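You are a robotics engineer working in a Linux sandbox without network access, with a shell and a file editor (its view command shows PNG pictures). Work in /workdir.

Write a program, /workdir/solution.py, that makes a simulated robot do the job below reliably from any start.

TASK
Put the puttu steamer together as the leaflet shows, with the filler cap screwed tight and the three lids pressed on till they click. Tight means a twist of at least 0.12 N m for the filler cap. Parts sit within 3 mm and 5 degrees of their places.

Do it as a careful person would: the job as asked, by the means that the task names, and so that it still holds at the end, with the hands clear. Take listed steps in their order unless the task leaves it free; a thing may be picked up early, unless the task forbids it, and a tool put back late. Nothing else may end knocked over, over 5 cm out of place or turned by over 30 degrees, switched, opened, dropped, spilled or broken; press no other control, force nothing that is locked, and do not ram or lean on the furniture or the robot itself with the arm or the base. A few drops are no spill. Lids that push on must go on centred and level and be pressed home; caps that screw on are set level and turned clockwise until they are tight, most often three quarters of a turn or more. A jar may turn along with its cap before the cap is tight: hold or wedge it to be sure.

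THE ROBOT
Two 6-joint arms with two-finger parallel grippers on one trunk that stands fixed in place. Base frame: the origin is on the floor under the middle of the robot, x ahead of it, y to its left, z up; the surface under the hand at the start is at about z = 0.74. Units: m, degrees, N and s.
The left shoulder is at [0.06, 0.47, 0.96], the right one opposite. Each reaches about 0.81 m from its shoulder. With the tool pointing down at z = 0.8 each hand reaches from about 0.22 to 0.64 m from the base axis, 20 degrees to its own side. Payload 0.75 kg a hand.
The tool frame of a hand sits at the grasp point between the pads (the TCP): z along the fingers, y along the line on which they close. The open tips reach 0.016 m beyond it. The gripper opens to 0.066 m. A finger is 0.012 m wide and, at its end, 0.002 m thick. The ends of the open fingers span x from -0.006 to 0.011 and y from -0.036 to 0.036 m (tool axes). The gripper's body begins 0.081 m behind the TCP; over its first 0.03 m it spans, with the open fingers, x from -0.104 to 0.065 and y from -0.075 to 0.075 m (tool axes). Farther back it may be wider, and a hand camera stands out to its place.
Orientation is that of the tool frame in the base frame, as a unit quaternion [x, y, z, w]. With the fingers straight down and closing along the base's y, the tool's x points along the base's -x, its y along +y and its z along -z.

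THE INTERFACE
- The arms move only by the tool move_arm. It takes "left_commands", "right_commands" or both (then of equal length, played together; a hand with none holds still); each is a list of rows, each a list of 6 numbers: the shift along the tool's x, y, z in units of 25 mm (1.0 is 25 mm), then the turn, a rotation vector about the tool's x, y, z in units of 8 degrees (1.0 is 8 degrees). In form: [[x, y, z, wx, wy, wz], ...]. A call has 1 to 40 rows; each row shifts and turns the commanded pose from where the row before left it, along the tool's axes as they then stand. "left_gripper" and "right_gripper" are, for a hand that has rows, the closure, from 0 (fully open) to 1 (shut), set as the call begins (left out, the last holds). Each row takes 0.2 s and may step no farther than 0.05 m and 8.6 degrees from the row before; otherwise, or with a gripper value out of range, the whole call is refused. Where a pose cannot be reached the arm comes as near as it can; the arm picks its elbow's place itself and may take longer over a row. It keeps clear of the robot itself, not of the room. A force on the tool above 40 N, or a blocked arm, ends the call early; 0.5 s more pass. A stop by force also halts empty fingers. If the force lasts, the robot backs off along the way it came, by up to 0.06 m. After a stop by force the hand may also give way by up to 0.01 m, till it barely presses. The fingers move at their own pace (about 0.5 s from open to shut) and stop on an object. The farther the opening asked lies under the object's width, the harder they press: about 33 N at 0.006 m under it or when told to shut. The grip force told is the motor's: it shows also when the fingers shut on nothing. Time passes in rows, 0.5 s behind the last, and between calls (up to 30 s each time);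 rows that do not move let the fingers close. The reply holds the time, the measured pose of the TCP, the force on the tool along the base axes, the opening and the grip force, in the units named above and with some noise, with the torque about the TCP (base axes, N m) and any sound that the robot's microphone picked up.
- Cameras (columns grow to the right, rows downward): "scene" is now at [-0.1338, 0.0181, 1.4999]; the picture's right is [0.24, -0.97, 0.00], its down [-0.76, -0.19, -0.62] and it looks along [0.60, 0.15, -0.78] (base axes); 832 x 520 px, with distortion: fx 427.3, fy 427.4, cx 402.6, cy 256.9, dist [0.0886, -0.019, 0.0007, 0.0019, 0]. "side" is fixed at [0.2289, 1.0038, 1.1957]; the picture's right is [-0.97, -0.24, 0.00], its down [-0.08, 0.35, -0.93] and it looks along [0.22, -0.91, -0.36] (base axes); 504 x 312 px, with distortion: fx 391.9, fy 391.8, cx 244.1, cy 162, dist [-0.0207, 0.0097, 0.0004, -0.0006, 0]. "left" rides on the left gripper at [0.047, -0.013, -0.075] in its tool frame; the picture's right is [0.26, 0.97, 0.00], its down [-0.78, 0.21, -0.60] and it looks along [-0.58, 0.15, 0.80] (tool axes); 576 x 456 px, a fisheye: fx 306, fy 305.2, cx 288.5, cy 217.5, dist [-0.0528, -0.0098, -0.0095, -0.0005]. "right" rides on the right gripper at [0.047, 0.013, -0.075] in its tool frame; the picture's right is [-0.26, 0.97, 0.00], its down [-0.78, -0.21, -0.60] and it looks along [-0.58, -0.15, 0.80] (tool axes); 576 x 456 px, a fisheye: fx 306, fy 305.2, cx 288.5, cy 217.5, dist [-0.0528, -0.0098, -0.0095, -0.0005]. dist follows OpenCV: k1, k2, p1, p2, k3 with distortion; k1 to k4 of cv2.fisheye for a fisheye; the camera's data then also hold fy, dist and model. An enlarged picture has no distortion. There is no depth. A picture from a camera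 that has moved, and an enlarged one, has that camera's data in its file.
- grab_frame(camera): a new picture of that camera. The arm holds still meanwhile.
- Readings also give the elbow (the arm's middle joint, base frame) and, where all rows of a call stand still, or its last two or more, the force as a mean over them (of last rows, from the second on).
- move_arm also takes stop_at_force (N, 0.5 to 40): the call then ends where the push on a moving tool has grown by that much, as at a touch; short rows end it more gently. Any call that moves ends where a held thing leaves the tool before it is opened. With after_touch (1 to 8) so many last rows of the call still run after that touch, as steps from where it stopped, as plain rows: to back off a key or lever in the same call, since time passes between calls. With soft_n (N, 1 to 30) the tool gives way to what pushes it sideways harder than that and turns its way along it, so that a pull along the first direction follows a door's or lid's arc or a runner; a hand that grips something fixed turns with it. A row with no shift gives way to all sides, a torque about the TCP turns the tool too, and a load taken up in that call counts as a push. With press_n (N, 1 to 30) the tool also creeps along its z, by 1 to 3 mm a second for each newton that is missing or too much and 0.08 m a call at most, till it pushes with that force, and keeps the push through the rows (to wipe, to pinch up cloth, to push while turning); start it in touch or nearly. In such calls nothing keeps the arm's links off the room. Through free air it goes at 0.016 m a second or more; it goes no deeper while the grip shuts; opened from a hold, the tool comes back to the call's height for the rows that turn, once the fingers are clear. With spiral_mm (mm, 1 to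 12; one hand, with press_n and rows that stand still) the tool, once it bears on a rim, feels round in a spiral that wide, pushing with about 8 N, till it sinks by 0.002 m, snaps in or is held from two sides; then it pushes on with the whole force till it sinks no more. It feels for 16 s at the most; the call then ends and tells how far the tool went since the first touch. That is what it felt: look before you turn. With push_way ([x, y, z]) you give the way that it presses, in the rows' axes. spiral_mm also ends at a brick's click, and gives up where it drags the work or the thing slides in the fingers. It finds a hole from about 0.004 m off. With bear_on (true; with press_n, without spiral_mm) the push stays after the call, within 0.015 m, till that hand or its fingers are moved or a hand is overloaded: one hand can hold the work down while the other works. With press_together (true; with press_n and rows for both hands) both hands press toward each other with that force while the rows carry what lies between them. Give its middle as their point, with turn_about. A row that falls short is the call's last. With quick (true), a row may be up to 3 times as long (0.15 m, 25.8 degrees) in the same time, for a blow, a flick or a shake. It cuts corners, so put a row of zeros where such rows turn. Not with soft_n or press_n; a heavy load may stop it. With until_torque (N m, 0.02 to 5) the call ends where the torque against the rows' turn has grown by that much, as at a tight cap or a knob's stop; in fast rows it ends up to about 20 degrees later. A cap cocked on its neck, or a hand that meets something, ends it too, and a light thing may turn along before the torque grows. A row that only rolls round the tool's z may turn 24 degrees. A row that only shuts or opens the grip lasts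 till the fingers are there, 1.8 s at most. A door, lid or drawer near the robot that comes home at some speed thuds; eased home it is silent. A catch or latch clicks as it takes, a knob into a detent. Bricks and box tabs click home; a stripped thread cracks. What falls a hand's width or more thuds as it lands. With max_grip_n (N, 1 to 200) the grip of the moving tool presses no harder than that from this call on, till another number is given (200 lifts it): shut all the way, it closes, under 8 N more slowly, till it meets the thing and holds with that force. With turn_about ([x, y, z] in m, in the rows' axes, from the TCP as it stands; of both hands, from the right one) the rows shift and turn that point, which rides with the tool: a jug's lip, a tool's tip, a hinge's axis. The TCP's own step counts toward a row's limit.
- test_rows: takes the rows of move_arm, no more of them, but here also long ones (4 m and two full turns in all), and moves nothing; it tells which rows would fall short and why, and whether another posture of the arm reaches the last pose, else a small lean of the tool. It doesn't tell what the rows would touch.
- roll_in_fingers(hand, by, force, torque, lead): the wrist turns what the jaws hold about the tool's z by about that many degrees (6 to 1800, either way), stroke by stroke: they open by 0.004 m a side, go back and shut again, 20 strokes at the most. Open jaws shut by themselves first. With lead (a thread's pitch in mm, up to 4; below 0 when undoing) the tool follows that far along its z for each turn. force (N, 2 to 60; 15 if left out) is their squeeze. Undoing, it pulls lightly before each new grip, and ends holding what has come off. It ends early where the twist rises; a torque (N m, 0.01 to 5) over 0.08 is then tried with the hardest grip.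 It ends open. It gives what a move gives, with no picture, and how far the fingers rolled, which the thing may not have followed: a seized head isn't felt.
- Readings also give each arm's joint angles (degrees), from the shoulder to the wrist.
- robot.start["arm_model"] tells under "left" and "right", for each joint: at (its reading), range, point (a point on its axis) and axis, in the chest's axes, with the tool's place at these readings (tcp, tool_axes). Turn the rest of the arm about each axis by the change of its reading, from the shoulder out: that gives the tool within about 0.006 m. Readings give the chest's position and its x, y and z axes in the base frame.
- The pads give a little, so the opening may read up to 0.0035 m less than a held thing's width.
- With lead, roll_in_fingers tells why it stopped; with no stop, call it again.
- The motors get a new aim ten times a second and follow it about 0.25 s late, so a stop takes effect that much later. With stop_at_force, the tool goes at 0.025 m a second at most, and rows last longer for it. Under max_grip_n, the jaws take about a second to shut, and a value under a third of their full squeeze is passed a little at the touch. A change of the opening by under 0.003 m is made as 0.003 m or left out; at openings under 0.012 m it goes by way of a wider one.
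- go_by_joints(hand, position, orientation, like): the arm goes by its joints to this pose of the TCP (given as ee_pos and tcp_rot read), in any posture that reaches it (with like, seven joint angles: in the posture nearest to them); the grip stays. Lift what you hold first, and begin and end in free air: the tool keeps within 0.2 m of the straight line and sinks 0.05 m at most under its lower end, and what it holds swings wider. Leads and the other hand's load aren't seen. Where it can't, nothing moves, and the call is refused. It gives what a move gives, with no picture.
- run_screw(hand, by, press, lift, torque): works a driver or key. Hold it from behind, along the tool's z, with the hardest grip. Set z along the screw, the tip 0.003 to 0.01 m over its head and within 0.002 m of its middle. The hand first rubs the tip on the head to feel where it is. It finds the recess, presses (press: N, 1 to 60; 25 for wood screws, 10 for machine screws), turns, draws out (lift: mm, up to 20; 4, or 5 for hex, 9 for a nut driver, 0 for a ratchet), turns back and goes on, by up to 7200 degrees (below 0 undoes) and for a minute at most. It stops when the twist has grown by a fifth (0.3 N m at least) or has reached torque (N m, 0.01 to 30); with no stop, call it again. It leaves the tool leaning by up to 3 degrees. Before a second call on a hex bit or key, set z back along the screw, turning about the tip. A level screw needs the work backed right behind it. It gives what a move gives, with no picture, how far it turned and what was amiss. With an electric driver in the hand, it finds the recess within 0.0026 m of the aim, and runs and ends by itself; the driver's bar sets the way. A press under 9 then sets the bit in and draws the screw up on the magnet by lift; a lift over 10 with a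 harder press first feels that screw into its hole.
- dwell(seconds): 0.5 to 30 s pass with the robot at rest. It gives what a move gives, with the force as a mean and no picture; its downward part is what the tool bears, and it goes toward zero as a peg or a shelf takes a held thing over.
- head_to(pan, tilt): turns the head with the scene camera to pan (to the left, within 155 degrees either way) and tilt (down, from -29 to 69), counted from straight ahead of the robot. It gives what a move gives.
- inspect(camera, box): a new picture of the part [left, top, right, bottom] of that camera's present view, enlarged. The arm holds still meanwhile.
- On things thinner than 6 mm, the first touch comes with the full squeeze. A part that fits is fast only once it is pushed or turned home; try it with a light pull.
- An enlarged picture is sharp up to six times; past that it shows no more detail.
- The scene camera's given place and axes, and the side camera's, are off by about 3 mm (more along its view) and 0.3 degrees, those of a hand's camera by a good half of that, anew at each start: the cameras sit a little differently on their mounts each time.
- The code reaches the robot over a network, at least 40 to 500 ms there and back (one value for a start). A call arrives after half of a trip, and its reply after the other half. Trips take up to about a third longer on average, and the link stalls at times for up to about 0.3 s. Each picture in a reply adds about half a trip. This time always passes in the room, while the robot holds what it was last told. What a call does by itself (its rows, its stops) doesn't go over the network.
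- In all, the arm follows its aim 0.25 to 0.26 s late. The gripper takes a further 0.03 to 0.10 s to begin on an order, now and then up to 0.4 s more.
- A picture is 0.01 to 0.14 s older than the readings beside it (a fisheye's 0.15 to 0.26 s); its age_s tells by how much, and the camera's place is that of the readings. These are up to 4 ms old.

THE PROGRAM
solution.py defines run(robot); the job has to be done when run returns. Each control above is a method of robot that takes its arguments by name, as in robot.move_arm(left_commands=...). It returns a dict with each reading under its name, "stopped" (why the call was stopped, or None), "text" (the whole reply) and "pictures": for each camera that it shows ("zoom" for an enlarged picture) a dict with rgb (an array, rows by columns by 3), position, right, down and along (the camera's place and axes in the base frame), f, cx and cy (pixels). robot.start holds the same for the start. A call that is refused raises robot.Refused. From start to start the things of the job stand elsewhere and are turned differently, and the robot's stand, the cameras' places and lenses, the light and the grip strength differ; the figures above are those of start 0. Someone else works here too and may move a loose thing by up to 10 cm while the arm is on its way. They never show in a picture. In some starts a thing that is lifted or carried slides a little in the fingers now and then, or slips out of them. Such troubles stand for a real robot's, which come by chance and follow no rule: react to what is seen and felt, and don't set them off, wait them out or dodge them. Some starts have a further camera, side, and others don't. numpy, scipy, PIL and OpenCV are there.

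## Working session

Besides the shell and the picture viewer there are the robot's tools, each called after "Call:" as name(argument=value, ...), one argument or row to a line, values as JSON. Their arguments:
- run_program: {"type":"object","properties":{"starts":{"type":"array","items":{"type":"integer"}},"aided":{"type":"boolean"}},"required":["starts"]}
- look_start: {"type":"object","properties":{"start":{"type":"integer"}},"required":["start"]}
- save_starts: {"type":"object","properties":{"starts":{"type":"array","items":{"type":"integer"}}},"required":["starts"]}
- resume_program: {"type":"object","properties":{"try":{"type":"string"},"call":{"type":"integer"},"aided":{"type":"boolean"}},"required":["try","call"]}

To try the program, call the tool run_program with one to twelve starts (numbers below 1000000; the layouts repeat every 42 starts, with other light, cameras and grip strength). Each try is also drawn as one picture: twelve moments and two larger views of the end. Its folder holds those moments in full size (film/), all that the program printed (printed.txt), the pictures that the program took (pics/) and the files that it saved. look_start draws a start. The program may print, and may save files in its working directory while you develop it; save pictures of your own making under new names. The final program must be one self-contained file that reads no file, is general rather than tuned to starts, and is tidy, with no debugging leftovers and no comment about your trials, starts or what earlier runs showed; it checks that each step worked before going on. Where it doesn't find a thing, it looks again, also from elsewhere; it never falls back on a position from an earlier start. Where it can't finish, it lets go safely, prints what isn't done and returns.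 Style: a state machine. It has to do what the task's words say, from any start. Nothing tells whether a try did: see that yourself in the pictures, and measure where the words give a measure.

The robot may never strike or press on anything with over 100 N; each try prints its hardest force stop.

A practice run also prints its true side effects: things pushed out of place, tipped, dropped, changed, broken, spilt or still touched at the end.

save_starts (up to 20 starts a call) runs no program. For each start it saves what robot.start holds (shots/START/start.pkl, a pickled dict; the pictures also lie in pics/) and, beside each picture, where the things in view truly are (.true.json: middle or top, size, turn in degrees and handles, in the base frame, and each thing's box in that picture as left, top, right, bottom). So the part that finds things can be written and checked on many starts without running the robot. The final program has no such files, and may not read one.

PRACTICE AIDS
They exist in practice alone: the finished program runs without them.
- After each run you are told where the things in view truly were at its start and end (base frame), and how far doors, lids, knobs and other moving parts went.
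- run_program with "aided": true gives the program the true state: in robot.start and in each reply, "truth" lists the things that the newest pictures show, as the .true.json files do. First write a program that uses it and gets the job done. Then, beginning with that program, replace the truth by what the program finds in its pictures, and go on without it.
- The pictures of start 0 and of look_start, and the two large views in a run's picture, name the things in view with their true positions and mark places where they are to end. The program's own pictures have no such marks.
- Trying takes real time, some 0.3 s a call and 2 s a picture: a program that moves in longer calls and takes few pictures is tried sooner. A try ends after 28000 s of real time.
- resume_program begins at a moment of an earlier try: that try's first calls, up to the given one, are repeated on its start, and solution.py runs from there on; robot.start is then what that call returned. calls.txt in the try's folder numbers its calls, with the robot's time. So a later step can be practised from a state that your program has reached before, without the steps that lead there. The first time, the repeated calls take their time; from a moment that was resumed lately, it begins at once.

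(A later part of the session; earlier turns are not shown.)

```bash
cd /workdir && ls -la . src dev runs && wc -l src/*.py
```

```text
.:
total 112
drwxr-xr-x 10 agent agent  4096 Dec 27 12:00 .
drwxr-xr-x 22 root  root   4096 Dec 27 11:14 ..
drwxr-xr-x  2 agent agent  4096 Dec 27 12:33 dev
drwxr-xr-x  2 agent agent  4096 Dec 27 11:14 pics
drwxr-xr-x 17 agent agent  4096 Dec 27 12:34 runs
drwxr-xr-x 42 agent agent  4096 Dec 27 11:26 shots
-rw-r--r--  1 agent agent 66162 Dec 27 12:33 solution.py
drwxr-xr-x  2 agent agent  4096 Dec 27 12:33 src
drwxr-xr-x  2 agent agent  4096 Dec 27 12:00 src_old
drwxr-xr-x  3 agent agent  4096 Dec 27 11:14 start0
drwxr-xr-x  2 agent agent  4096 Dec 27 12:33 tmp

dev:
total 112
drwxr-xr-x  2 agent agent 4096 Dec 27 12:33 .
drwxr-xr-x 10 agent agent 4096 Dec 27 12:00 ..
-rwxr-xr-x  1 agent agent  190 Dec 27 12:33 b.sh
-rw-r--r--  1 agent agent 2446 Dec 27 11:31 base.py
-rw-r--r--  1 agent agent  262 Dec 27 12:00 build.py
-rw-r--r--  1 agent agent 1639 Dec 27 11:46 cal1.py
-rw-r--r--  1 agent agent 2212 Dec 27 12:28 cal2.py
-rw-r--r--  1 agent agent 1479 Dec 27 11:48 cal3.py
-rw-r--r--  1 agent agent  939 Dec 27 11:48 cal4.py
-rw-r--r--  1 agent agent  705 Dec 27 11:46 dbg.py
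-rw-r--r--  1 agent agent  709 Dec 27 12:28 dbg_old.py
-rw-r--r--  1 agent agent  954 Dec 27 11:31 e1.py
-rw-r--r--  1 agent agent 2288 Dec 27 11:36 e2.py
-rw-r--r--  1 agent agent 2945 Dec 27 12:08 e3.py
-rw-r--r--  1 agent agent 2343 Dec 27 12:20 e4.py
-rw-r--r--  1 agent agent 1801 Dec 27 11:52 fing.py
-rw-r--r--  1 agent agent 9099 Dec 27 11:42 geo.py
-rw-r--r--  1 agent agent 1385 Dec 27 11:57 k1.py
-rw-r--r--  1 agent agent 1866 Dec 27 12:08 k2.py
-rw-r--r--  1 agent agent 1358 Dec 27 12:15 k3.py
-rw-r--r--  1 agent agent  292 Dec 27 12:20 k4.py
-rw-r--r--  1 agent agent  759 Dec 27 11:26 mont.py
-rw-r--r--  1 agent agent 1393 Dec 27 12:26 s1.py
-rw-r--r--  1 agent agent 1262 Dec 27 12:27 s2.py
-rw-r--r--  1 agent agent 3130 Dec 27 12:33 tail.py
-rw-r--r--  1 agent agent  371 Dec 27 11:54 v1.py

runs:
total 68
drwxr-xr-x 17 agent agent 4096 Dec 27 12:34 .
drwxr-xr-x 10 agent agent 4096 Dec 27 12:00 ..
drwxr-xr-x  4 agent agent 4096 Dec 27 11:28 003_start0
drwxr-xr-x  4 agent agent 4096 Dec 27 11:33 004_start0
drwxr-xr-x  4 agent agent 4096 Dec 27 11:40 005_start0
drwxr-xr-x  4 agent agent 4096 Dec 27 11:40 005_start12
drwxr-xr-x  4 agent agent 4096 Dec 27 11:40 005_start4
drwxr-xr-x  4 agent agent 4096 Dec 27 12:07 006_start0
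drwxr-xr-x  4 agent agent 4096 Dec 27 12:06 006_start1
drwxr-xr-x  4 agent agent 4096 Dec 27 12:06 006_start2
drwxr-xr-x  4 agent agent 4096 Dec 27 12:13 007_start3
drwxr-xr-x  4 agent agent 4096 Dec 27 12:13 007_start4
drwxr-xr-x  4 agent agent 4096 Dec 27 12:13 007_start5
drwxr-xr-x  4 agent agent 4096 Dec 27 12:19 008_start6
drwxr-xr-x  4 agent agent 4096 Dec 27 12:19 008_start7
drwxr-xr-x  4 agent agent 4096 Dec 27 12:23 009_start8
drwxr-xr-x  6 agent agent 4096 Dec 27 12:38 010_start1

src:
total 88
drwxr-xr-x  2 agent agent  4096 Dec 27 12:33 .
drwxr-xr-x 10 agent agent  4096 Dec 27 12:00 ..
-rw-r--r--  1 agent agent  4575 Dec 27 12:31 10_math.py
-rw-r--r--  1 agent agent  5896 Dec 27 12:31 20_parts.py
-rw-r--r--  1 agent agent 10523 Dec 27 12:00 30_vision.py
-rw-r--r--  1 agent agent 11721 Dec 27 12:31 40_arm.py
-rw-r--r--  1 agent agent  8411 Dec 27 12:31 50_scene.py
-rw-r--r--  1 agent agent  8856 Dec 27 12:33 60_plan.py
-rw-r--r--  1 agent agent 13011 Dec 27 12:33 70_job.py
  158 src/10_math.py
  124 src/20_parts.py
  203 src/30_vision.py
  223 src/40_arm.py
  163 src/50_scene.py
  165 src/60_plan.py
  286 src/70_job.py
 1322 total
```

```bash
cd /workdir && cat src/00*.py src/10_math.py src/20_parts.py
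```

```text
import itertools
from collections import namedtuple

import cv2
import numpy as np
from scipy.spatial.transform import Rotation

MM = 0.001
UP = np.array([0.0, 0.0, 1.0])


class Trouble(Exception):
    """A step didn't work out."""


# ---------------------------------------------------------------- rigid motions (4 x 4 matrices)

def norm(v):
    return np.linalg.norm(v, axis=-1)


def unit(v):
    return v / np.maximum(norm(v), 1e-12)[..., None]


def heading(angle):
    return np.stack([np.cos(angle), np.sin(angle), 0 * angle], -1)


def turn(rotvec):
    return cv2.Rodrigues(np.asarray(rotvec, float))[0]


def rotvec(rot):
    return Rotation.from_matrix(rot).as_rotvec()


def spin(axis, angle):
    """Rotations about the x, y or z axis (0, 1 or 2)."""
    i, j = (axis + 1) % 3, (axis + 2) % 3
    out = np.zeros(np.shape(angle) + (3, 3))
    out[..., axis, axis] = 1
    out[..., i, i] = out[..., j, j] = np.cos(angle)
    out[..., j, i] = np.sin(angle)
    out[..., i, j] = -np.sin(angle)
    return out


def pose(pos=(0, 0, 0), rot=np.eye(3)):
    out = np.zeros(np.broadcast_shapes(np.shape(pos)[:-1], np.shape(rot)[:-2]) + (4, 4))
    out[..., :3, :3], out[..., :3, 3], out[..., 3, 3] = rot, pos, 1
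    return out


def inverse(T):
    return pose(-T[:3, :3].T @ T[:3, 3], T[:3, :3].T)


def apply(T, points):
    if T.ndim > 2:
        return points @ np.swapaxes(T[:, :3, :3], 1, 2) + T[:, None, :3, 3]
    return np.asarray(points) @ T[:3, :3].T + T[:3, 3]


def shifted(T, by):
    return pose(T[..., :3, 3] + by, T[..., :3, :3])


def padded(points, margin):
    return (points[:, None] + margin * np.vstack([np.eye(3), -np.eye(3)])).reshape(-1, 3)


def twist_between(A, B):
    """The shift and the turn, in the outer axes, that take A onto B."""
    return np.r_[B[:3, 3] - A[:3, 3], rotvec(B[:3, :3] @ A[:3, :3].T)]


def carried(twists, lever):
    """Twists (in columns), told about a point that lies by lever from where they were told."""
    return np.vstack([twists[:3] + np.cross(twists[3:], lever, axis=0), twists[3:]])


def swing(a, b):
    """The shortest rotation that takes the direction a to b."""
    axis = np.cross(a, b)
    return turn(unit(axis) * np.arctan2(norm(axis), a @ b))


def angle_between(a, b):
    return np.degrees(np.arctan2(norm(np.cross(a, b)), a @ b))


def wrapped(angle):
    return (angle + np.pi) % (2 * np.pi) - np.pi


def spread(shift, tilt):
    """Covariance of a twist from deviations in mm and degrees (each one number, or three)."""
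    return np.diag(np.r_[np.ones(3) * shift * MM, np.radians(np.ones(3) * tilt)] ** 2 + 1e-16)


# ---------------------------------------------------------------- where things are, and how unsure that is

class Belief:
    """Corrections to the places of all things, with one covariance over all of them."""

    def __init__(self):
        self.x, self.cov = np.zeros(0), np.zeros((0, 0))

    def slot(self, size):
        self.x, self.cov = np.pad(self.x, (0, size)), np.pad(self.cov, (0, size))
        return slice(len(self.x) - size, len(self.x))


class Frame:
    """A thing that rides on its parent (None: on the floor), at a place that pictures may correct."""

    def __init__(self, belief):
        self.belief, self.slot = belief, belief.slot(6)
        self.parent, self.local = None, None

    def put(self, parent, T, cov):
        """It is now at T, give or take cov (in its own axes) against the parent."""
        self.parent, self.local = parent, inverse(parent.T) @ T if parent else T
        self.belief.x[self.slot] = self.belief.cov[self.slot] = self.belief.cov[:, self.slot] = 0
        self.loosen(cov)

    def loosen(self, cov):
        self.belief.cov[self.slot, self.slot] += cov

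    @property
    def T(self):
        error = self.belief.x[self.slot]
        local = self.local @ pose(error[:3], turn(error[3:]))
        return self.parent.T @ local if self.parent else local

    @property
    def pos(self):
        return self.T[:3, 3]

    @property
    def axis(self):
        return self.T[:3, 2]

    def slope(self):
        """How it moves with each number of the belief (6 rows)."""
        if self.parent:
            out = carried(self.parent.slope(), self.pos - self.parent.pos)
            rot = self.parent.T[:3, :3] @ self.local[:3, :3]
        else:
            out, rot = np.zeros((6, len(self.belief.x))), self.local[:3, :3]
        out[:, self.slot] += np.kron(np.eye(2), rot)
        return out

    def slope_against(self, other):
        return self.slope() - carried(other.slope(), self.pos - other.pos)


# ---------------------------------------------------------------- the parts (mm, from the middle of each foot)

NOZZLES = 52 * heading(np.radians([0.0, 120.0, 240.0]))


def rim(r, z, at=(0, 0, 0), weight=1.0):
    """A circular edge."""
    return ("rim", r, z, z, np.array(at, float), weight)


def wall(r, low, high, at=(0, 0, 0), weight=1.0):
    """The two sides of a cylinder, as seen from the eye."""
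    return ("wall", r, low, high, np.array(at, float), weight)


def solid(inner, outer, low, high, at=(0, 0, 0)):
    """A hollow cylinder that hides what is behind it and that the hands must not hit."""
    return (at[0], at[1], inner, outer, low, high)


EDGES = {
    "pot": [rim(85, 85), rim(72.6, 84.6)],
    "plate": [rim(86.9, 9.9), wall(9, 12, 35), rim(9, 36.5, weight=0.5)]
    + [edge for at in NOZZLES for edge in
       (rim(4.65, 30.5, at, 2.0), rim(19.5, 30.4, at, 0.6), rim(21.5, 28.4, at, 0.6), rim(21.5, 10.3, at, 0.4))],
    "cap": [rim(12.5, 14), wall(12.9, 1, 13), rim(12.9, 0.5, weight=0.5)],
    "ring": [rim(28, 7), rim(22.3, 6.9), rim(27.9, 0.3, weight=0.6)],
    "tube": [rim(23.4, 150, weight=1.5), wall(25, 48, 148), wall(25, 2, 42, weight=0.5), rim(28.2, 44.7, weight=0.7),
             rim(25, 0, weight=0.4)],
    "sleeve": [rim(26, 49.8, weight=1.5), rim(29.6, 48), wall(29.8, 3, 47), rim(29.8, 2.2, weight=0.6)],
    "sieve": [rim(21, 2.4, weight=1.5), wall(1.3, 10, 105, weight=0.7), wall(5.4, 111, 122), rim(5.4, 110.2),
              rim(4.2, 124.3, weight=0.5)],
    "lid": [rim(27, 8.6), rim(27.5, 0, weight=0.5), wall(7.9, 18, 24), rim(7.9, 17), rim(7.2, 25.2, weight=0.7)],
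}
SOLIDS = {
    "pot": [solid(73, 85, 83, 85), solid(84, 93, 28, 58), solid(72, 84, 10, 72), solid(0, 62, 0, 10)],
    "plate": [solid(0, 87, 7, 10), solid(0, 9, 10, 36.5), solid(0, 5.7, 36, 44.6)]
    + [solid(0, 21.5, 10, 28.5, at) for at in NOZZLES] + [solid(0, 19.5, 28, 30.4, at) for at in NOZZLES],
    "cap": [solid(0, 12.8, 0, 14)],
    "ring": [solid(22.3, 28, 0, 7)],
    "tube": [solid(23.2, 25, 0, 150), solid(23.2, 28.2, 42.5, 45)],
    "sleeve": [solid(26, 29.8, 0, 49)],
    "sieve": [solid(0, 21, 0, 2.5), solid(0, 1.5, 2, 110), solid(0, 5.4, 110, 124)],
    "lid": [solid(0, 27.4, 0, 8.6), solid(0, 5, 8, 17), solid(0, 7.8, 17, 25)],
}
HEIGHT = {kind: max(body[5] for body in bodies) for kind, bodies in SOLIDS.items()}
RADIUS = {kind: max(body[3] for body in bodies) for kind, bodies in SOLIDS.items()}
SKIN = {kind: np.vstack([(x, y, z) + outer * heading(np.linspace(0, 2 * np.pi, 4 + int(outer / 2), endpoint=False))
                         for x, y, _, outer, low, high in bodies
                         for z in np.linspace(low, high, 2 + int((high - low) / 15))]) * MM
        for kind, bodies in SOLIDS.items()}
COUNT = {"pot": 1, "plate": 1, "cap": 1, "ring": 3, "tube": 3, "sleeve": 3, "sieve": 3, "lid": 3}


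class Part(Frame):
    """One part of the steamer."""

    def __init__(self, belief, kind):
        super().__init__(belief)
        self.kind = kind

    def at(self, height):
        """The point on its axis at that height in mm."""
        return apply(self.T, UP * height * MM)

    @property
    def middle(self):
        return self.at(HEIGHT[self.kind] / 2)

    @property
    def extent(self):
        return np.hypot(RADIUS[self.kind], HEIGHT[self.kind] / 2) * MM

    @property
    def skin(self):
        return apply(self.T, SKIN[self.kind])

    def outline(self, eye, step):
        """Points on its edges, some step mm apart, with their directions and weights."""
        T = self.T
        eye = apply(inverse(T), eye) / MM
        points, ways, weights = [], [], []
        for shape, r, low, high, at, weight in EDGES[self.kind]:
            if shape == "rim":
                out = heading(np.linspace(0, 2 * np.pi, int(np.clip(2 * np.pi * r / step, 12, 120)), endpoint=False))
                z, way = np.full(len(out), low), np.cross(UP, out)
            else:
                dx, dy = (eye - at)[:2]
                if np.hypot(dx, dy) < 1.3 * r:
                    continue
                n = int(np.clip((high - low) / step, 3, 30))
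                out = heading(np.arctan2(dy, dx) + np.arccos(r / np.hypot(dx, dy)) * np.repeat([1, -1], n))
                z, way = np.tile(np.linspace(low, high, n), 2), np.tile(UP, (2 * n, 1))
            points.append(at + r * out + z[:, None] * UP)
            ways.append(way)
            weights.append(np.full(len(z), weight))
        return apply(T, np.vstack(points) * MM), np.vstack(ways) @ T[:3, :3].T, np.hstack(weights)

    def hides(self, points, eye):
        """Which of the points it hides from the eye."""
        back = inverse(self.T)
        p = apply(back, points) / MM
        ray = apply(back, eye) / MM - p + 1e-9
        hidden = np.zeros(len(p), bool)
        for x, y, inner, outer, low, high in SOLIDS[self.kind]:
            ends = np.clip([(low + 0.7 - p[:, 2]) / ray[:, 2], (high - 0.7 - p[:, 2]) / ray[:, 2]], 0, 1)
            first, last = ends.min(0), ends.max(0)
            q, d = p[:, :2] - (x, y), ray[:, :2]
            nearest = np.clip(-(q * d).sum(1) / (d * d).sum(1), first, last)
            near, one, other = (norm(q + t[:, None] * d) for t in (nearest, first, last))
            hidden |= (last > first) & (near < outer - 0.6) & (np.maximum(one, other) > inner + 0.6)
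        return hidden

    def distance(self, points):
        """How far each point is from it (m)."""
        p = apply(inverse(self.T), points) / MM
        gaps = []
        for x, y, inner, outer, low, high in SOLIDS[self.kind]:
            r, z = np.hypot(p[..., 0] - x, p[..., 1] - y), p[..., 2]
            across, along = np.maximum(inner - r, r - outer), np.maximum(low - z, z - high)
            gaps.append(np.hypot(np.maximum(across, 0), np.maximum(along, 0)) + np.minimum(np.maximum(across, along), 0))
        return np.min(gaps, 0) * MM

cat: 'src/00*.py': No such file or directory
```

```bash
cd /workdir && cat src/30_vision.py src/40_arm.py
```

```text
# ---------------------------------------------------------------- pictures, and fitting the parts' edges to them

def camera_pose(pic):
    axes = Rotation.from_matrix(np.column_stack([pic["right"], pic["down"], pic["along"]]))
    return pose(pic["position"], axes.as_matrix())


class View:
    """A picture and the frame of its camera. free marks the pixels that may show parts."""

    def __init__(self, pic, camera):
        self.rgb, self.camera = pic["rgb"], camera
        self.size = np.array(self.rgb.shape[1::-1])
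        self.f = np.array([pic["f"], pic.get("fy", pic["f"])])
        self.centre = np.array([pic["cx"], pic["cy"]])
        self.dist, self.fisheye = pic.get("dist"), pic.get("model") == "fisheye"
        self.free = np.zeros(self.rgb.shape[:2], np.uint8)
        self.free[3:-3, 3:-3] = 1
        if self.fisheye:
            rows, cols = np.indices(self.free.shape)
            self.free[np.hypot(cols - self.centre[0], rows - self.centre[1]) > 0.96 * self.f[0]] = 0
        self.image = np.sqrt(self.rgb.astype(np.float32) + 12) * 24
        self.smooth = cv2.GaussianBlur(self.image, (0, 0), 0.7)
        self.maps = {}

    def project(self, points):
        c = apply(inverse(self.camera.T), points)
        if self.fisheye:
            r = norm(c[..., :2]) + 1e-12
            angle = np.minimum(np.arctan2(r, c[..., 2]), 1.3)
            xy = c[..., :2] * (angle * np.polyval(np.r_[self.dist[::-1], 1], angle ** 2) / r)[..., None]
        else:
            xy = c[..., :2] / np.maximum(c[..., 2:], 1e-3)
            if self.dist is not None:
                k1, k2, p1, p2, k3 = self.dist
                x, y = np.clip(xy[..., 0], -1.8, 1.8), np.clip(xy[..., 1], -1.8, 1.8)
                r2 = x * x + y * y
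                gain = 1 + r2 * (k1 + r2 * (k2 + r2 * k3))
                xy = np.stack([x * gain + 2 * p1 * x * y + p2 * (r2 + 2 * x * x),
                               y * gain + 2 * p2 * x * y + p1 * (r2 + 2 * y * y)], -1)
        return xy * self.f + self.centre

    def shows(self, uv):
        at = np.clip(np.round(uv).astype(int), 0, self.size - 1)
        return self.free[at[..., 1], at[..., 0]] > 0

    def cover(self, points, margin):
        """Rule out the part of the picture that a convex body with these corners takes up."""
        hull = cv2.convexHull(np.clip(self.project(points), -9999, 9999).astype(np.int32))
        cv2.fillConvexPoly(self.free, hull, 0)
        cv2.polylines(self.free, [hull], True, 0, 2 * margin)

    def edge_maps(self, blur):
        """For each of eight directions, how surely (0 to 1) an edge across it lies near each pixel."""
        if blur not in self.maps:
            if 0 not in self.maps:
                soft = cv2.GaussianBlur(self.image, (0, 0), 1.0)
                dx, dy = cv2.Sobel(soft, -1, 1, 0) / 8, cv2.Sobel(soft, -1, 0, 1) / 8
                xx, yy, xy = (dx * dx).sum(2), (dy * dy).sum(2), (dx * dy).sum(2)
                way, strength = 0.5 * np.arctan2(2 * xy, xx - yy), np.hypot(xx - yy, 2 * xy)
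                sure = strength / (strength + 20 + 12 * np.median(strength))
                self.maps[0] = [(sure * np.cos(way - k * np.pi / 8) ** 12).astype(np.float32) for k in range(8)]
            disc = cv2.getStructuringElement(cv2.MORPH_ELLIPSE, (2 * (blur // 2) + 1,) * 2)
            maps = np.array([cv2.GaussianBlur(cv2.dilate(m, disc), (0, 0), 0.5 * blur) for m in self.maps[0]])
            maps[:, self.free == 0] = 0.2
            self.maps[blur] = maps
        return self.maps[blur]

    def edges_across(self, uv, normal, reach):
        """The edges on a line across each point: offsets in pixels, and how sure each is (0 where there is none)."""
        steps = np.arange(-reach - 1.5, reach + 1.6, 0.5)
        line = steps[None, :, None] * normal[:, None]
        along = normal[:, ::-1] * (1, -1)
        colour = sum(cv2.remap(self.smooth, ((uv + k * along)[:, None] + line).astype(np.float32), None,
                               cv2.INTER_LINEAR, borderMode=cv2.BORDER_REPLICATE) for k in (-1.5, 0, 1.5)) / 3
        slope = norm(colour[:, 4:] - colour[:, :-4])
        before, here, after = slope[:, :-2], slope[:, 1:-1], slope[:, 2:]
        peak = (here >= before) & (here > after)
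        offset = steps[3:-3] + 0.25 * peak * (before - after) / np.minimum(before - 2 * here + after, -1e-6)
        return offset, peak * here ** 2 / (here ** 2 + 14 * here + 150)


class Trace:
    """The edge points of a part that a view should show, some pixels apart, and how they move with the part."""

    def __init__(self, view, part, points, ways, weights):
        self.view, self.part, self.weights = view, part, weights
        self.uv = view.project(points)
        slope = np.stack(view.project(points + 1e-5 * np.eye(3)[:, None]) - self.uv, -1) / 1e-5
        self.normal = unit((slope @ ways[..., None])[..., 0])[:, ::-1] * (1, -1)
        self.motion = np.concatenate([slope, np.cross((points - part.pos)[:, None], slope)], -1)

    def moves(self, twists):
        return (self.motion.reshape(-1, 6).astype(np.float32) @ twists.astype(np.float32)).reshape(len(self.uv), 2, -1)

    def scores(self, twists, blur):
        """How much of it lies on edges after each of the twists (in columns)."""
        moves = self.moves(twists)
        cols, rows = (np.clip(moves[:, k] + self.uv[:, k, None] + 0.5, 0, self.view.size[k] - 1).astype(int) for k in (0, 1))
        way = np.round(np.arctan2(self.normal[:, 1], self.normal[:, 0]) * 8 / np.pi).astype(int) % 8
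        return self.weights @ self.view.edge_maps(blur)[way[:, None], rows, cols]


def traces(view, parts, others, pixels):
    """The traces of the parts in a view, without what they and the others hide."""
    eye, found = view.camera.pos, []
    for index, part in enumerate(parts):
        points, ways, weights = part.outline(eye, pixels * norm(part.at(20) - eye) / view.f[0] / MM)
        found.append((points, ways, weights, np.full(len(points), index)))
    columns = [np.concatenate(column) for column in zip(*found)]
    keep = view.shows(view.project(columns[0]))
    for part in list(parts) + list(others):
        keep[keep] = ~part.hides(columns[0][keep], eye)
    chosen = [keep & (columns[3] == index) for index in range(len(parts))]
    return [Trace(view, part, *(column[mine] for column in columns[:3]))
            for part, mine in zip(parts, chosen) if mine.sum() >= 4]


class Fit:
    """Corrects the belief till the edges of the parts lie on those in the views. The others only hide things."""

    def __init__(self, views, parts, others=()):
        self.views, self.parts, self.others = views, parts, others
        self.belief = parts[0].belief
        self.start = self.belief.x.copy()
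        self.root = np.linalg.cholesky(self.belief.cov + 1e-14 * np.eye(len(self.start)))
        self.u, self.cov = np.zeros(len(self.start)), np.eye(len(self.start))
        self.hits = []

    def traces(self, pixels):
        """Each trace with the twist of its part against its camera per standard deviation."""
        return [(trace, trace.part.slope_against(view.camera) @ self.root)
                for view in self.views for trace in traces(view, self.parts, self.others, pixels)]

    def move(self, step):
        self.u = self.u + step
        self.belief.x[:] = self.start + self.root @ self.u

    def search(self, rounds=7, draws=2000):
        """Find the edges roughly, anywhere within the belief's uncertainty."""
        random, lines = np.random.default_rng(0), self.traces(9)
        if not lines:
            return self
        sway = sum(slope.T @ np.einsum("pia,pib->ab", trace.motion, trace.motion) @ slope / len(trace.uv)
                   for trace, slope in lines)
        size, ways = np.linalg.eigh(sway)
        ways = ways[:, size > 1.5][:, -14:]
        cov = 1.5 * np.eye(ways.shape[1])
        for _ in range(rounds if ways.size else 0):
            tries = np.linalg.cholesky(cov) @ random.standard_normal((len(cov), draws))
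            tries[:, 0] = 0
            score, widest = -0.5 * ((tries + (self.u @ ways)[:, None]) ** 2).sum(0), 0
            for trace, slope in lines:
                twists = slope @ ways @ tries
                swept = np.median(trace.moves(twists[:, :50]).std(2))
                score += trace.scores(twists, int(np.clip(swept / 3.5, 1, 5)))
                widest = max(widest, swept)
            best = tries[:, np.argsort(-score)[:30]]
            self.move(ways @ best[:, 0])
            cov = 0.02 * (best - best[:, :1]) @ (best - best[:, :1]).T + 0.1 * cov
            if widest < 1.5:
                break
            lines = self.traces(9)
        return self

    def refine(self, widths=(3.0, 1.8, 1.2, 1.0)):
        """Lay the edges exactly."""
        for width in widths:
            lines = [(trace, slope, (trace.normal[..., None] * trace.motion).sum(1))
                     + trace.view.edges_across(trace.uv, trace.normal, np.ceil(3 * width))
                     for trace, slope in self.traces(4)]
            step = np.zeros(len(self.u))
            for _ in range(4):
                matrix, pull, self.hits = np.eye(len(step)), -self.u, []
                for trace, slope, across, offset, sure in lines:
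                    miss = offset - (across @ (slope @ step))[:, None]
                    merit = sure * np.exp(-0.5 * (miss / width) ** 2)
                    pick = np.arange(len(merit)), merit.argmax(1)
                    weighted = across.T * trace.weights * merit[pick] / (3 * width ** 2)
                    matrix += slope.T @ (weighted @ across) @ slope
                    pull = pull + slope.T @ (weighted @ offset[pick])
                    self.hits.append((trace, (sure * (abs(miss) < 1.2)).max(1) > 0.2))
                step = np.linalg.solve(matrix, pull)
            self.cov = np.linalg.inv(matrix)
            self.move(step)
        return self

    def match(self, part=None, view=None):
        """The share of the edges in sight that were found, and how many points are in sight."""
        mine = [(trace.weights, hit) for trace, hit in self.hits if part in (None, trace.part) and view in (None, trace.view)]
        if not mine:
            return 0.0, 0
        weights, hit = (np.concatenate(column) for column in zip(*mine))
        return weights @ hit / weights.sum(), len(hit)

    def accept(self):
        cov = self.root @ self.cov @ self.root.T
        self.belief.cov[:] = (cov + cov.T) / 2

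    def undo(self):
        self.belief.x[:] = self.start


# ---------------------------------------------------------------- the arms

UPPER_ARM, FOREARM, HAND = 0.30594, 0.3, 0.1998
ELBOW_BEND = np.radians(11.31)
JOINT_RANGE = np.radians([[-175, 175], [-92.7, 81.3], [-9.3, 166.7], [-175, 175], [-105, 126], [-175, 175]])
OPEN = 0.066
CAMERA_ON_LEFT_HAND = pose((0.0471, -0.0128, -0.0745), spin(2, np.radians(-14.83)) @ spin(1, np.radians(-36.65)) @ spin(2, np.pi / 2))
STIFFNESS = np.array([63.0, 370.0, 330.0, 15.0, 55.0, 15.0])  # N m per radian
FRICTION = np.radians([0.13, 0.68, 0.38, 0.15, 0.17, 0.12])  # how far a moving joint trails its aim
SAG = np.radians([0.0, 0.112, 0.078, 0.0, 0.15, 0.0])  # how far it hangs under its aim, per N m of weight
CREEP = np.array([5.0, 22.0, 20.0])  # s in which the first three joints creep up to an aim within their friction

# A finger's sections (z, x from, x to, thickness) and the boxes of the gripper's body (x, y, z ranges), mm in tool axes.
FINGER = np.array([(16, -4, 8, 2), (-15, -14, 18, 13), (-42, -23, 27, 23), (-55, -25, 35, 26), (-80, -22, 24, 26)])
BODY = [((-33, 33), (-75, 75), (-125, -81)), ((-35, 35), (-50, 50), (-215, -125)),
        ((25, 67), (-33, 33), (-115, -72)), ((-104, -25), (-30, 30), (-140, -83))]


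def finger_pieces(gap):
    """The corners of convex pieces that make up the two fingers, in the tool's frame."""
    sections = [np.array([(x * MM, side * (gap / 2 + y * MM), z * MM) for x in (x0, x1) for y in (0, thick)])
                for side in (1, -1) for z, x0, x1, thick in FINGER]
    return [np.linspace(sections[k], sections[k + 1], 7) for k in range(len(sections) - 1) if k != len(FINGER) - 1]


def finger_points(gap):
    corners = np.concatenate(finger_pieces(gap))
    return np.concatenate([corners, (corners[:, :2] + corners[:, 2:]) / 2], 1).reshape(-1, 3)


def box_points(box):
    grid = np.stack(np.meshgrid(*(np.linspace(low, high, (high - low) // 15 + 2) for low, high in box)), -1).reshape(-1, 3)
    return grid[((grid == grid.min(0)) | (grid == grid.max(0))).any(1)] * MM


BODY_POINTS = np.vstack([box_points(box) for box in BODY])


class Arm:
    """One arm. Its angles q are those that the motors read; T is where the tool truly is thought to be."""

    def __init__(self, robot, belief, name):
        self.robot, self.belief, self.name = robot, belief, name
        self.side = 1 if name == "left" else -1
        self.shoulder = np.round(np.add(robot.start["arm_model"][name]["point"][1], robot.start["chest position"]), 3)
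        self.slot = belief.slot(13)
        belief.cov[self.slot, self.slot] = np.diag(np.r_[np.radians([1.2, 0.8, 0.8, 2.5, 1.2, 2.5, 0.04, 0.06, 0.4, 0.6]), [0.5 * MM] * 3] ** 2)
        self.read(robot.start)
        self.aim = self.q.copy()
        self.bias, self.closure, self.sure = np.zeros(6), 0.0, False
        self.load, self.parked = None, False
        mirror = np.diag([1, self.side, 1, 1]) @ CAMERA_ON_LEFT_HAND @ np.diag([self.side, 1, 1, 1])
        self.camera = Frame(belief)
        self.camera.put(self, self.T @ mirror, spread(1.5, 0.2))

    # -- geometry

    def chain(self, q):
        """For true angles: each joint's place and axis, and the tool's pose."""
        place, rot, places, axes = self.shoulder + 0 * q[..., :3], np.eye(3), [], []
        for k, (axis, length) in enumerate(zip((2, 1, 1, 2, 1, 2), (0, UPPER_ARM, FOREARM, 0, 0, HAND))):
            rot = rot @ spin(axis, q[..., k])
            places.append(place)
            axes.append(rot[..., axis])
            place = place + length * rot[..., 2]
        return np.stack(places, -2), np.stack(axes, -2), pose(place, rot)

    def angles(self, T):
        """The true angles for tool poses, with the elbow up; NaN where the arm is too short."""
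        wrist = T[..., :3, 3] - HAND * T[..., :3, 2] - self.shoulder
        way, span = np.arctan2(wrist[..., 1], wrist[..., 0]), norm(wrist)
        cosine = (span ** 2 - UPPER_ARM ** 2 - FOREARM ** 2) / (2 * UPPER_ARM * FOREARM)
        elbow = np.arccos(np.where(abs(cosine) < 1, cosine, np.nan))
        lean = np.arccos(wrist[..., 2] / span) - np.arctan2(FOREARM * np.sin(elbow), UPPER_ARM + FOREARM * np.cos(elbow))
        rest = np.swapaxes(spin(2, way) @ spin(1, lean + elbow), -1, -2) @ T[..., :3, :3]
        return np.stack([way, lean, elbow, np.arctan2(rest[..., 1, 2], rest[..., 0, 2]),
                         np.arccos(np.clip(rest[..., 2, 2], -1, 1)), np.arctan2(rest[..., 2, 1], -rest[..., 2, 0])], -1)

    def jacobian(self, q):
        places, axes, T = self.chain(q)
        return np.hstack([np.cross(axes, T[:3, 3] - places), axes]).T

    def weight_torques(self, q):
        places, axes, T = self.chain(q)
        masses = ((places[..., 2, :], 0.9, 1), (places[..., 3, :], 1.0, 2), (T[..., :3, 3] - 0.12 * T[..., :3, 2], 0.9, 4))
        return sum((np.cross(at[..., None, :] - places, -9.8 * mass * UP) * axes).sum(-1) * (np.arange(6) <= last)
                   for at, mass, last in masses)

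    def play(self, q):
        """By how much the true angles differ from those that are read."""
        error = self.belief.x[self.slot]
        return error[:6] + self.weight_torques(q) * np.r_[0, error[6:10], 0]

    def tool(self, q):
        return shifted(self.chain(q + self.play(q))[2], self.belief.x[self.slot][10:])

    def solve(self, T):
        """The readings at which the tool truly is at T."""
        true = self.angles(shifted(T, -self.belief.x[self.slot][10:]))
        return true - self.play(true - self.play(true))

    @property
    def T(self):
        key = self.q.tobytes() + self.belief.x[self.slot].tobytes()
        if key != self.known[0]:
            self.known = key, self.tool(self.q)
        return self.known[1]

    @property
    def pos(self):
        return self.T[:3, 3]

    def slope(self):
        jacobian, out = self.jacobian(self.q + self.play(self.q)), np.zeros((6, len(self.belief.x)))
        out[:, self.slot] = np.hstack([jacobian, (jacobian * self.weight_torques(self.q))[:, 1:5], np.eye(6, 3)])
        return out

    # -- motion

    def read(self, reply):
        mine = {key[len(self.name) + 1:]: value for key, value in reply.items() if key.startswith(self.name + "_")}
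        q = np.radians(np.delete(mine["joint angles"], 2)) * (-self.side, 1, 1, -self.side, 1, -self.side)
        q[1:3] += ELBOW_BEND, -ELBOW_BEND
        told = pose(mine["ee_pos"], Rotation.from_quat(mine["tcp_rot"]).as_matrix())
        weighted = self.jacobian(q).T * (25, 25, 25, 1, 1, 1)
        self.q = q + np.linalg.solve(weighted @ self.jacobian(q) + np.eye(6), weighted @ twist_between(self.chain(q)[2], told))
        self.gap, self.force, self.torque = mine["finger_gap"], np.array(mine["contact_force"]), np.array(mine["ft_torque"])
        self.known = None, None

    def call(self, control, **arguments):
        reply = getattr(self.robot, control)(**arguments)
        self.read(reply)
        self.belief.cov[self.slot, self.slot] += np.diag(np.r_[np.radians([0.006] * 3 + [0.012] * 3), [0] * 4, [0.05 * MM] * 3] ** 2)
        return reply

    def take_over(self):
        """In free air: make sure of the pose that the motors aim at, which rows only change relatively."""
        self.aim = self.q + self.hang(self.q)
        T = self.chain(self.aim)[2]
        self.call("go_by_joints", hand=self.name, position=T[:3, 3].tolist(),
                  orientation=Rotation.from_matrix(T[:3, :3]).as_quat().tolist())
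        self.sure = True

    def send(self, aims, **options):
        """Give the motors these angles, one set a row."""
        options[self.name + "_gripper"] = self.closure
        for first in range(0, len(aims), 40):
            poses = self.chain(np.vstack([self.aim, aims[first:first + 40]]))[2]
            steps = [inverse(before) @ after for before, after in zip(poses, poses[1:])]
            options[self.name + "_commands"] = [np.r_[step[:3, 3] / 0.025, np.degrees(rotvec(step[:3, :3])) / 8].tolist()
                                                for step in steps]
            reply = self.call("move_arm", **options)
            self.aim = np.array(aims[first:first + 40][-1])
            if reply["stopped"]:
                self.aim, self.sure = self.q + self.hang(self.q), False
                raise Trouble(f"the {self.name} arm was stopped: {reply['stopped']}")
        return reply

    def hang(self, q):
        """The lead at which no joint is strained."""
        return self.bias - SAG * self.weight_torques(q)

    def follow(self, path, speed=0.15, free=True):
        """Go through these readings, leading each joint by its friction, and come to rest unstrained."""
        path = np.vstack([self.q, path])
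        fine = np.vstack([np.linspace(a, b, 12)[:-1] for a, b in zip(path, path[1:])] + [path[-1]])
        poses = self.chain(fine)[2]
        turned = np.arccos(np.clip(((poses[1:, :3, :3] * poses[:-1, :3, :3]).sum((1, 2)) - 1) / 2, -1, 1))
        rows = np.maximum(norm(np.diff(poses[:, :3, 3], axis=0)) / (0.2 * speed), turned / min(speed, 0.125))
        clock = np.r_[0, np.cumsum(rows + 1e-9)]
        times = np.linspace(0, clock[-1], int(np.ceil(clock[-1])) + 1)
        times = np.r_[times[:-1], times[-1] - 0.3 * (times[-1] - times[-2]), times[-1]]
        path = np.column_stack([np.interp(times, clock, joint) for joint in fine.T])
        way = np.sign(np.diff(path, axis=0)) * (np.ptp(path, axis=0) > 0.4 * FRICTION.min())
        aims = path + self.hang(path) + np.vstack([way[0], way]) * FRICTION
        rest = path[-1] + self.hang(path[-1])
        reply = self.send(np.vstack([np.linspace(self.aim, aims[0], 2 + int(abs(aims[0] - self.aim).max() / 0.03))[1:],
                                     aims[1:], aims[-1], aims[-1], rest]))
        if free:
            moved = np.ptp(path, axis=0) > 2 * FRICTION
            self.bias += 0.25 * moved * np.clip(path[-1] - self.q, -0.01, 0.01)
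        return reply

    def line(self, T):
        """The readings along a straight way from here to the tool pose T."""
        start = self.T
        twist = twist_between(start, T)
        shares = np.linspace(0, 1, 2 + int(norm(twist[:3]) / 0.01 + norm(twist[3:]) / 0.05))[1:]
        path = self.solve(np.array([pose(start[:3, 3] + s * twist[:3], turn(s * twist[3:]) @ start[:3, :3]) for s in shares]))
        if not within_range(path, 0.5).all():
            raise Trouble(f"the {self.name} arm doesn't reach there")
        return path

    def settle(self, point, goal, within):
        """Bring a point of the tool's frame to the goal with the first three joints, whose last bit is crept."""
        for _ in range(10):
            now = apply(self.T, point)
            miss = goal - now
            if norm(miss * (1, 1, 0.4)) < within:
                break
            step = np.linalg.solve(carried(self.jacobian(self.q), now - self.pos)[:3, :3], miss)
            jump = abs(step) > 0.5 * FRICTION[:3]
            lead = np.where(jump, step + np.sign(step) * FRICTION[:3], np.clip(step * CREEP / 3, -FRICTION[:3], FRICTION[:3]) * 0.85)
            base, hold = (self.q + self.hang(self.q))[:3], self.aim[3:]
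            self.send([np.r_[base + lead, hold]] * (3 if jump.any() else 15) + [np.r_[base + step, hold]])
        return norm((goal - apply(self.T, point))[:2])

    def pause(self, rows=3, **options):
        return self.send([self.aim] * rows, **options)

    def open_to(self, gap):
        self.closure = float(np.clip(1 - gap / OPEN, 0, 1))
        self.pause(3)

    def shut(self, force):
        self.closure = 1.0
        self.pause(10 if force < 8 else 6, max_grip_n=force)


def within_range(q, margin):
    return ((q > JOINT_RANGE[:, 0] + np.radians(margin)) & (q < JOINT_RANGE[:, 1] - np.radians(margin))).all(-1)
```

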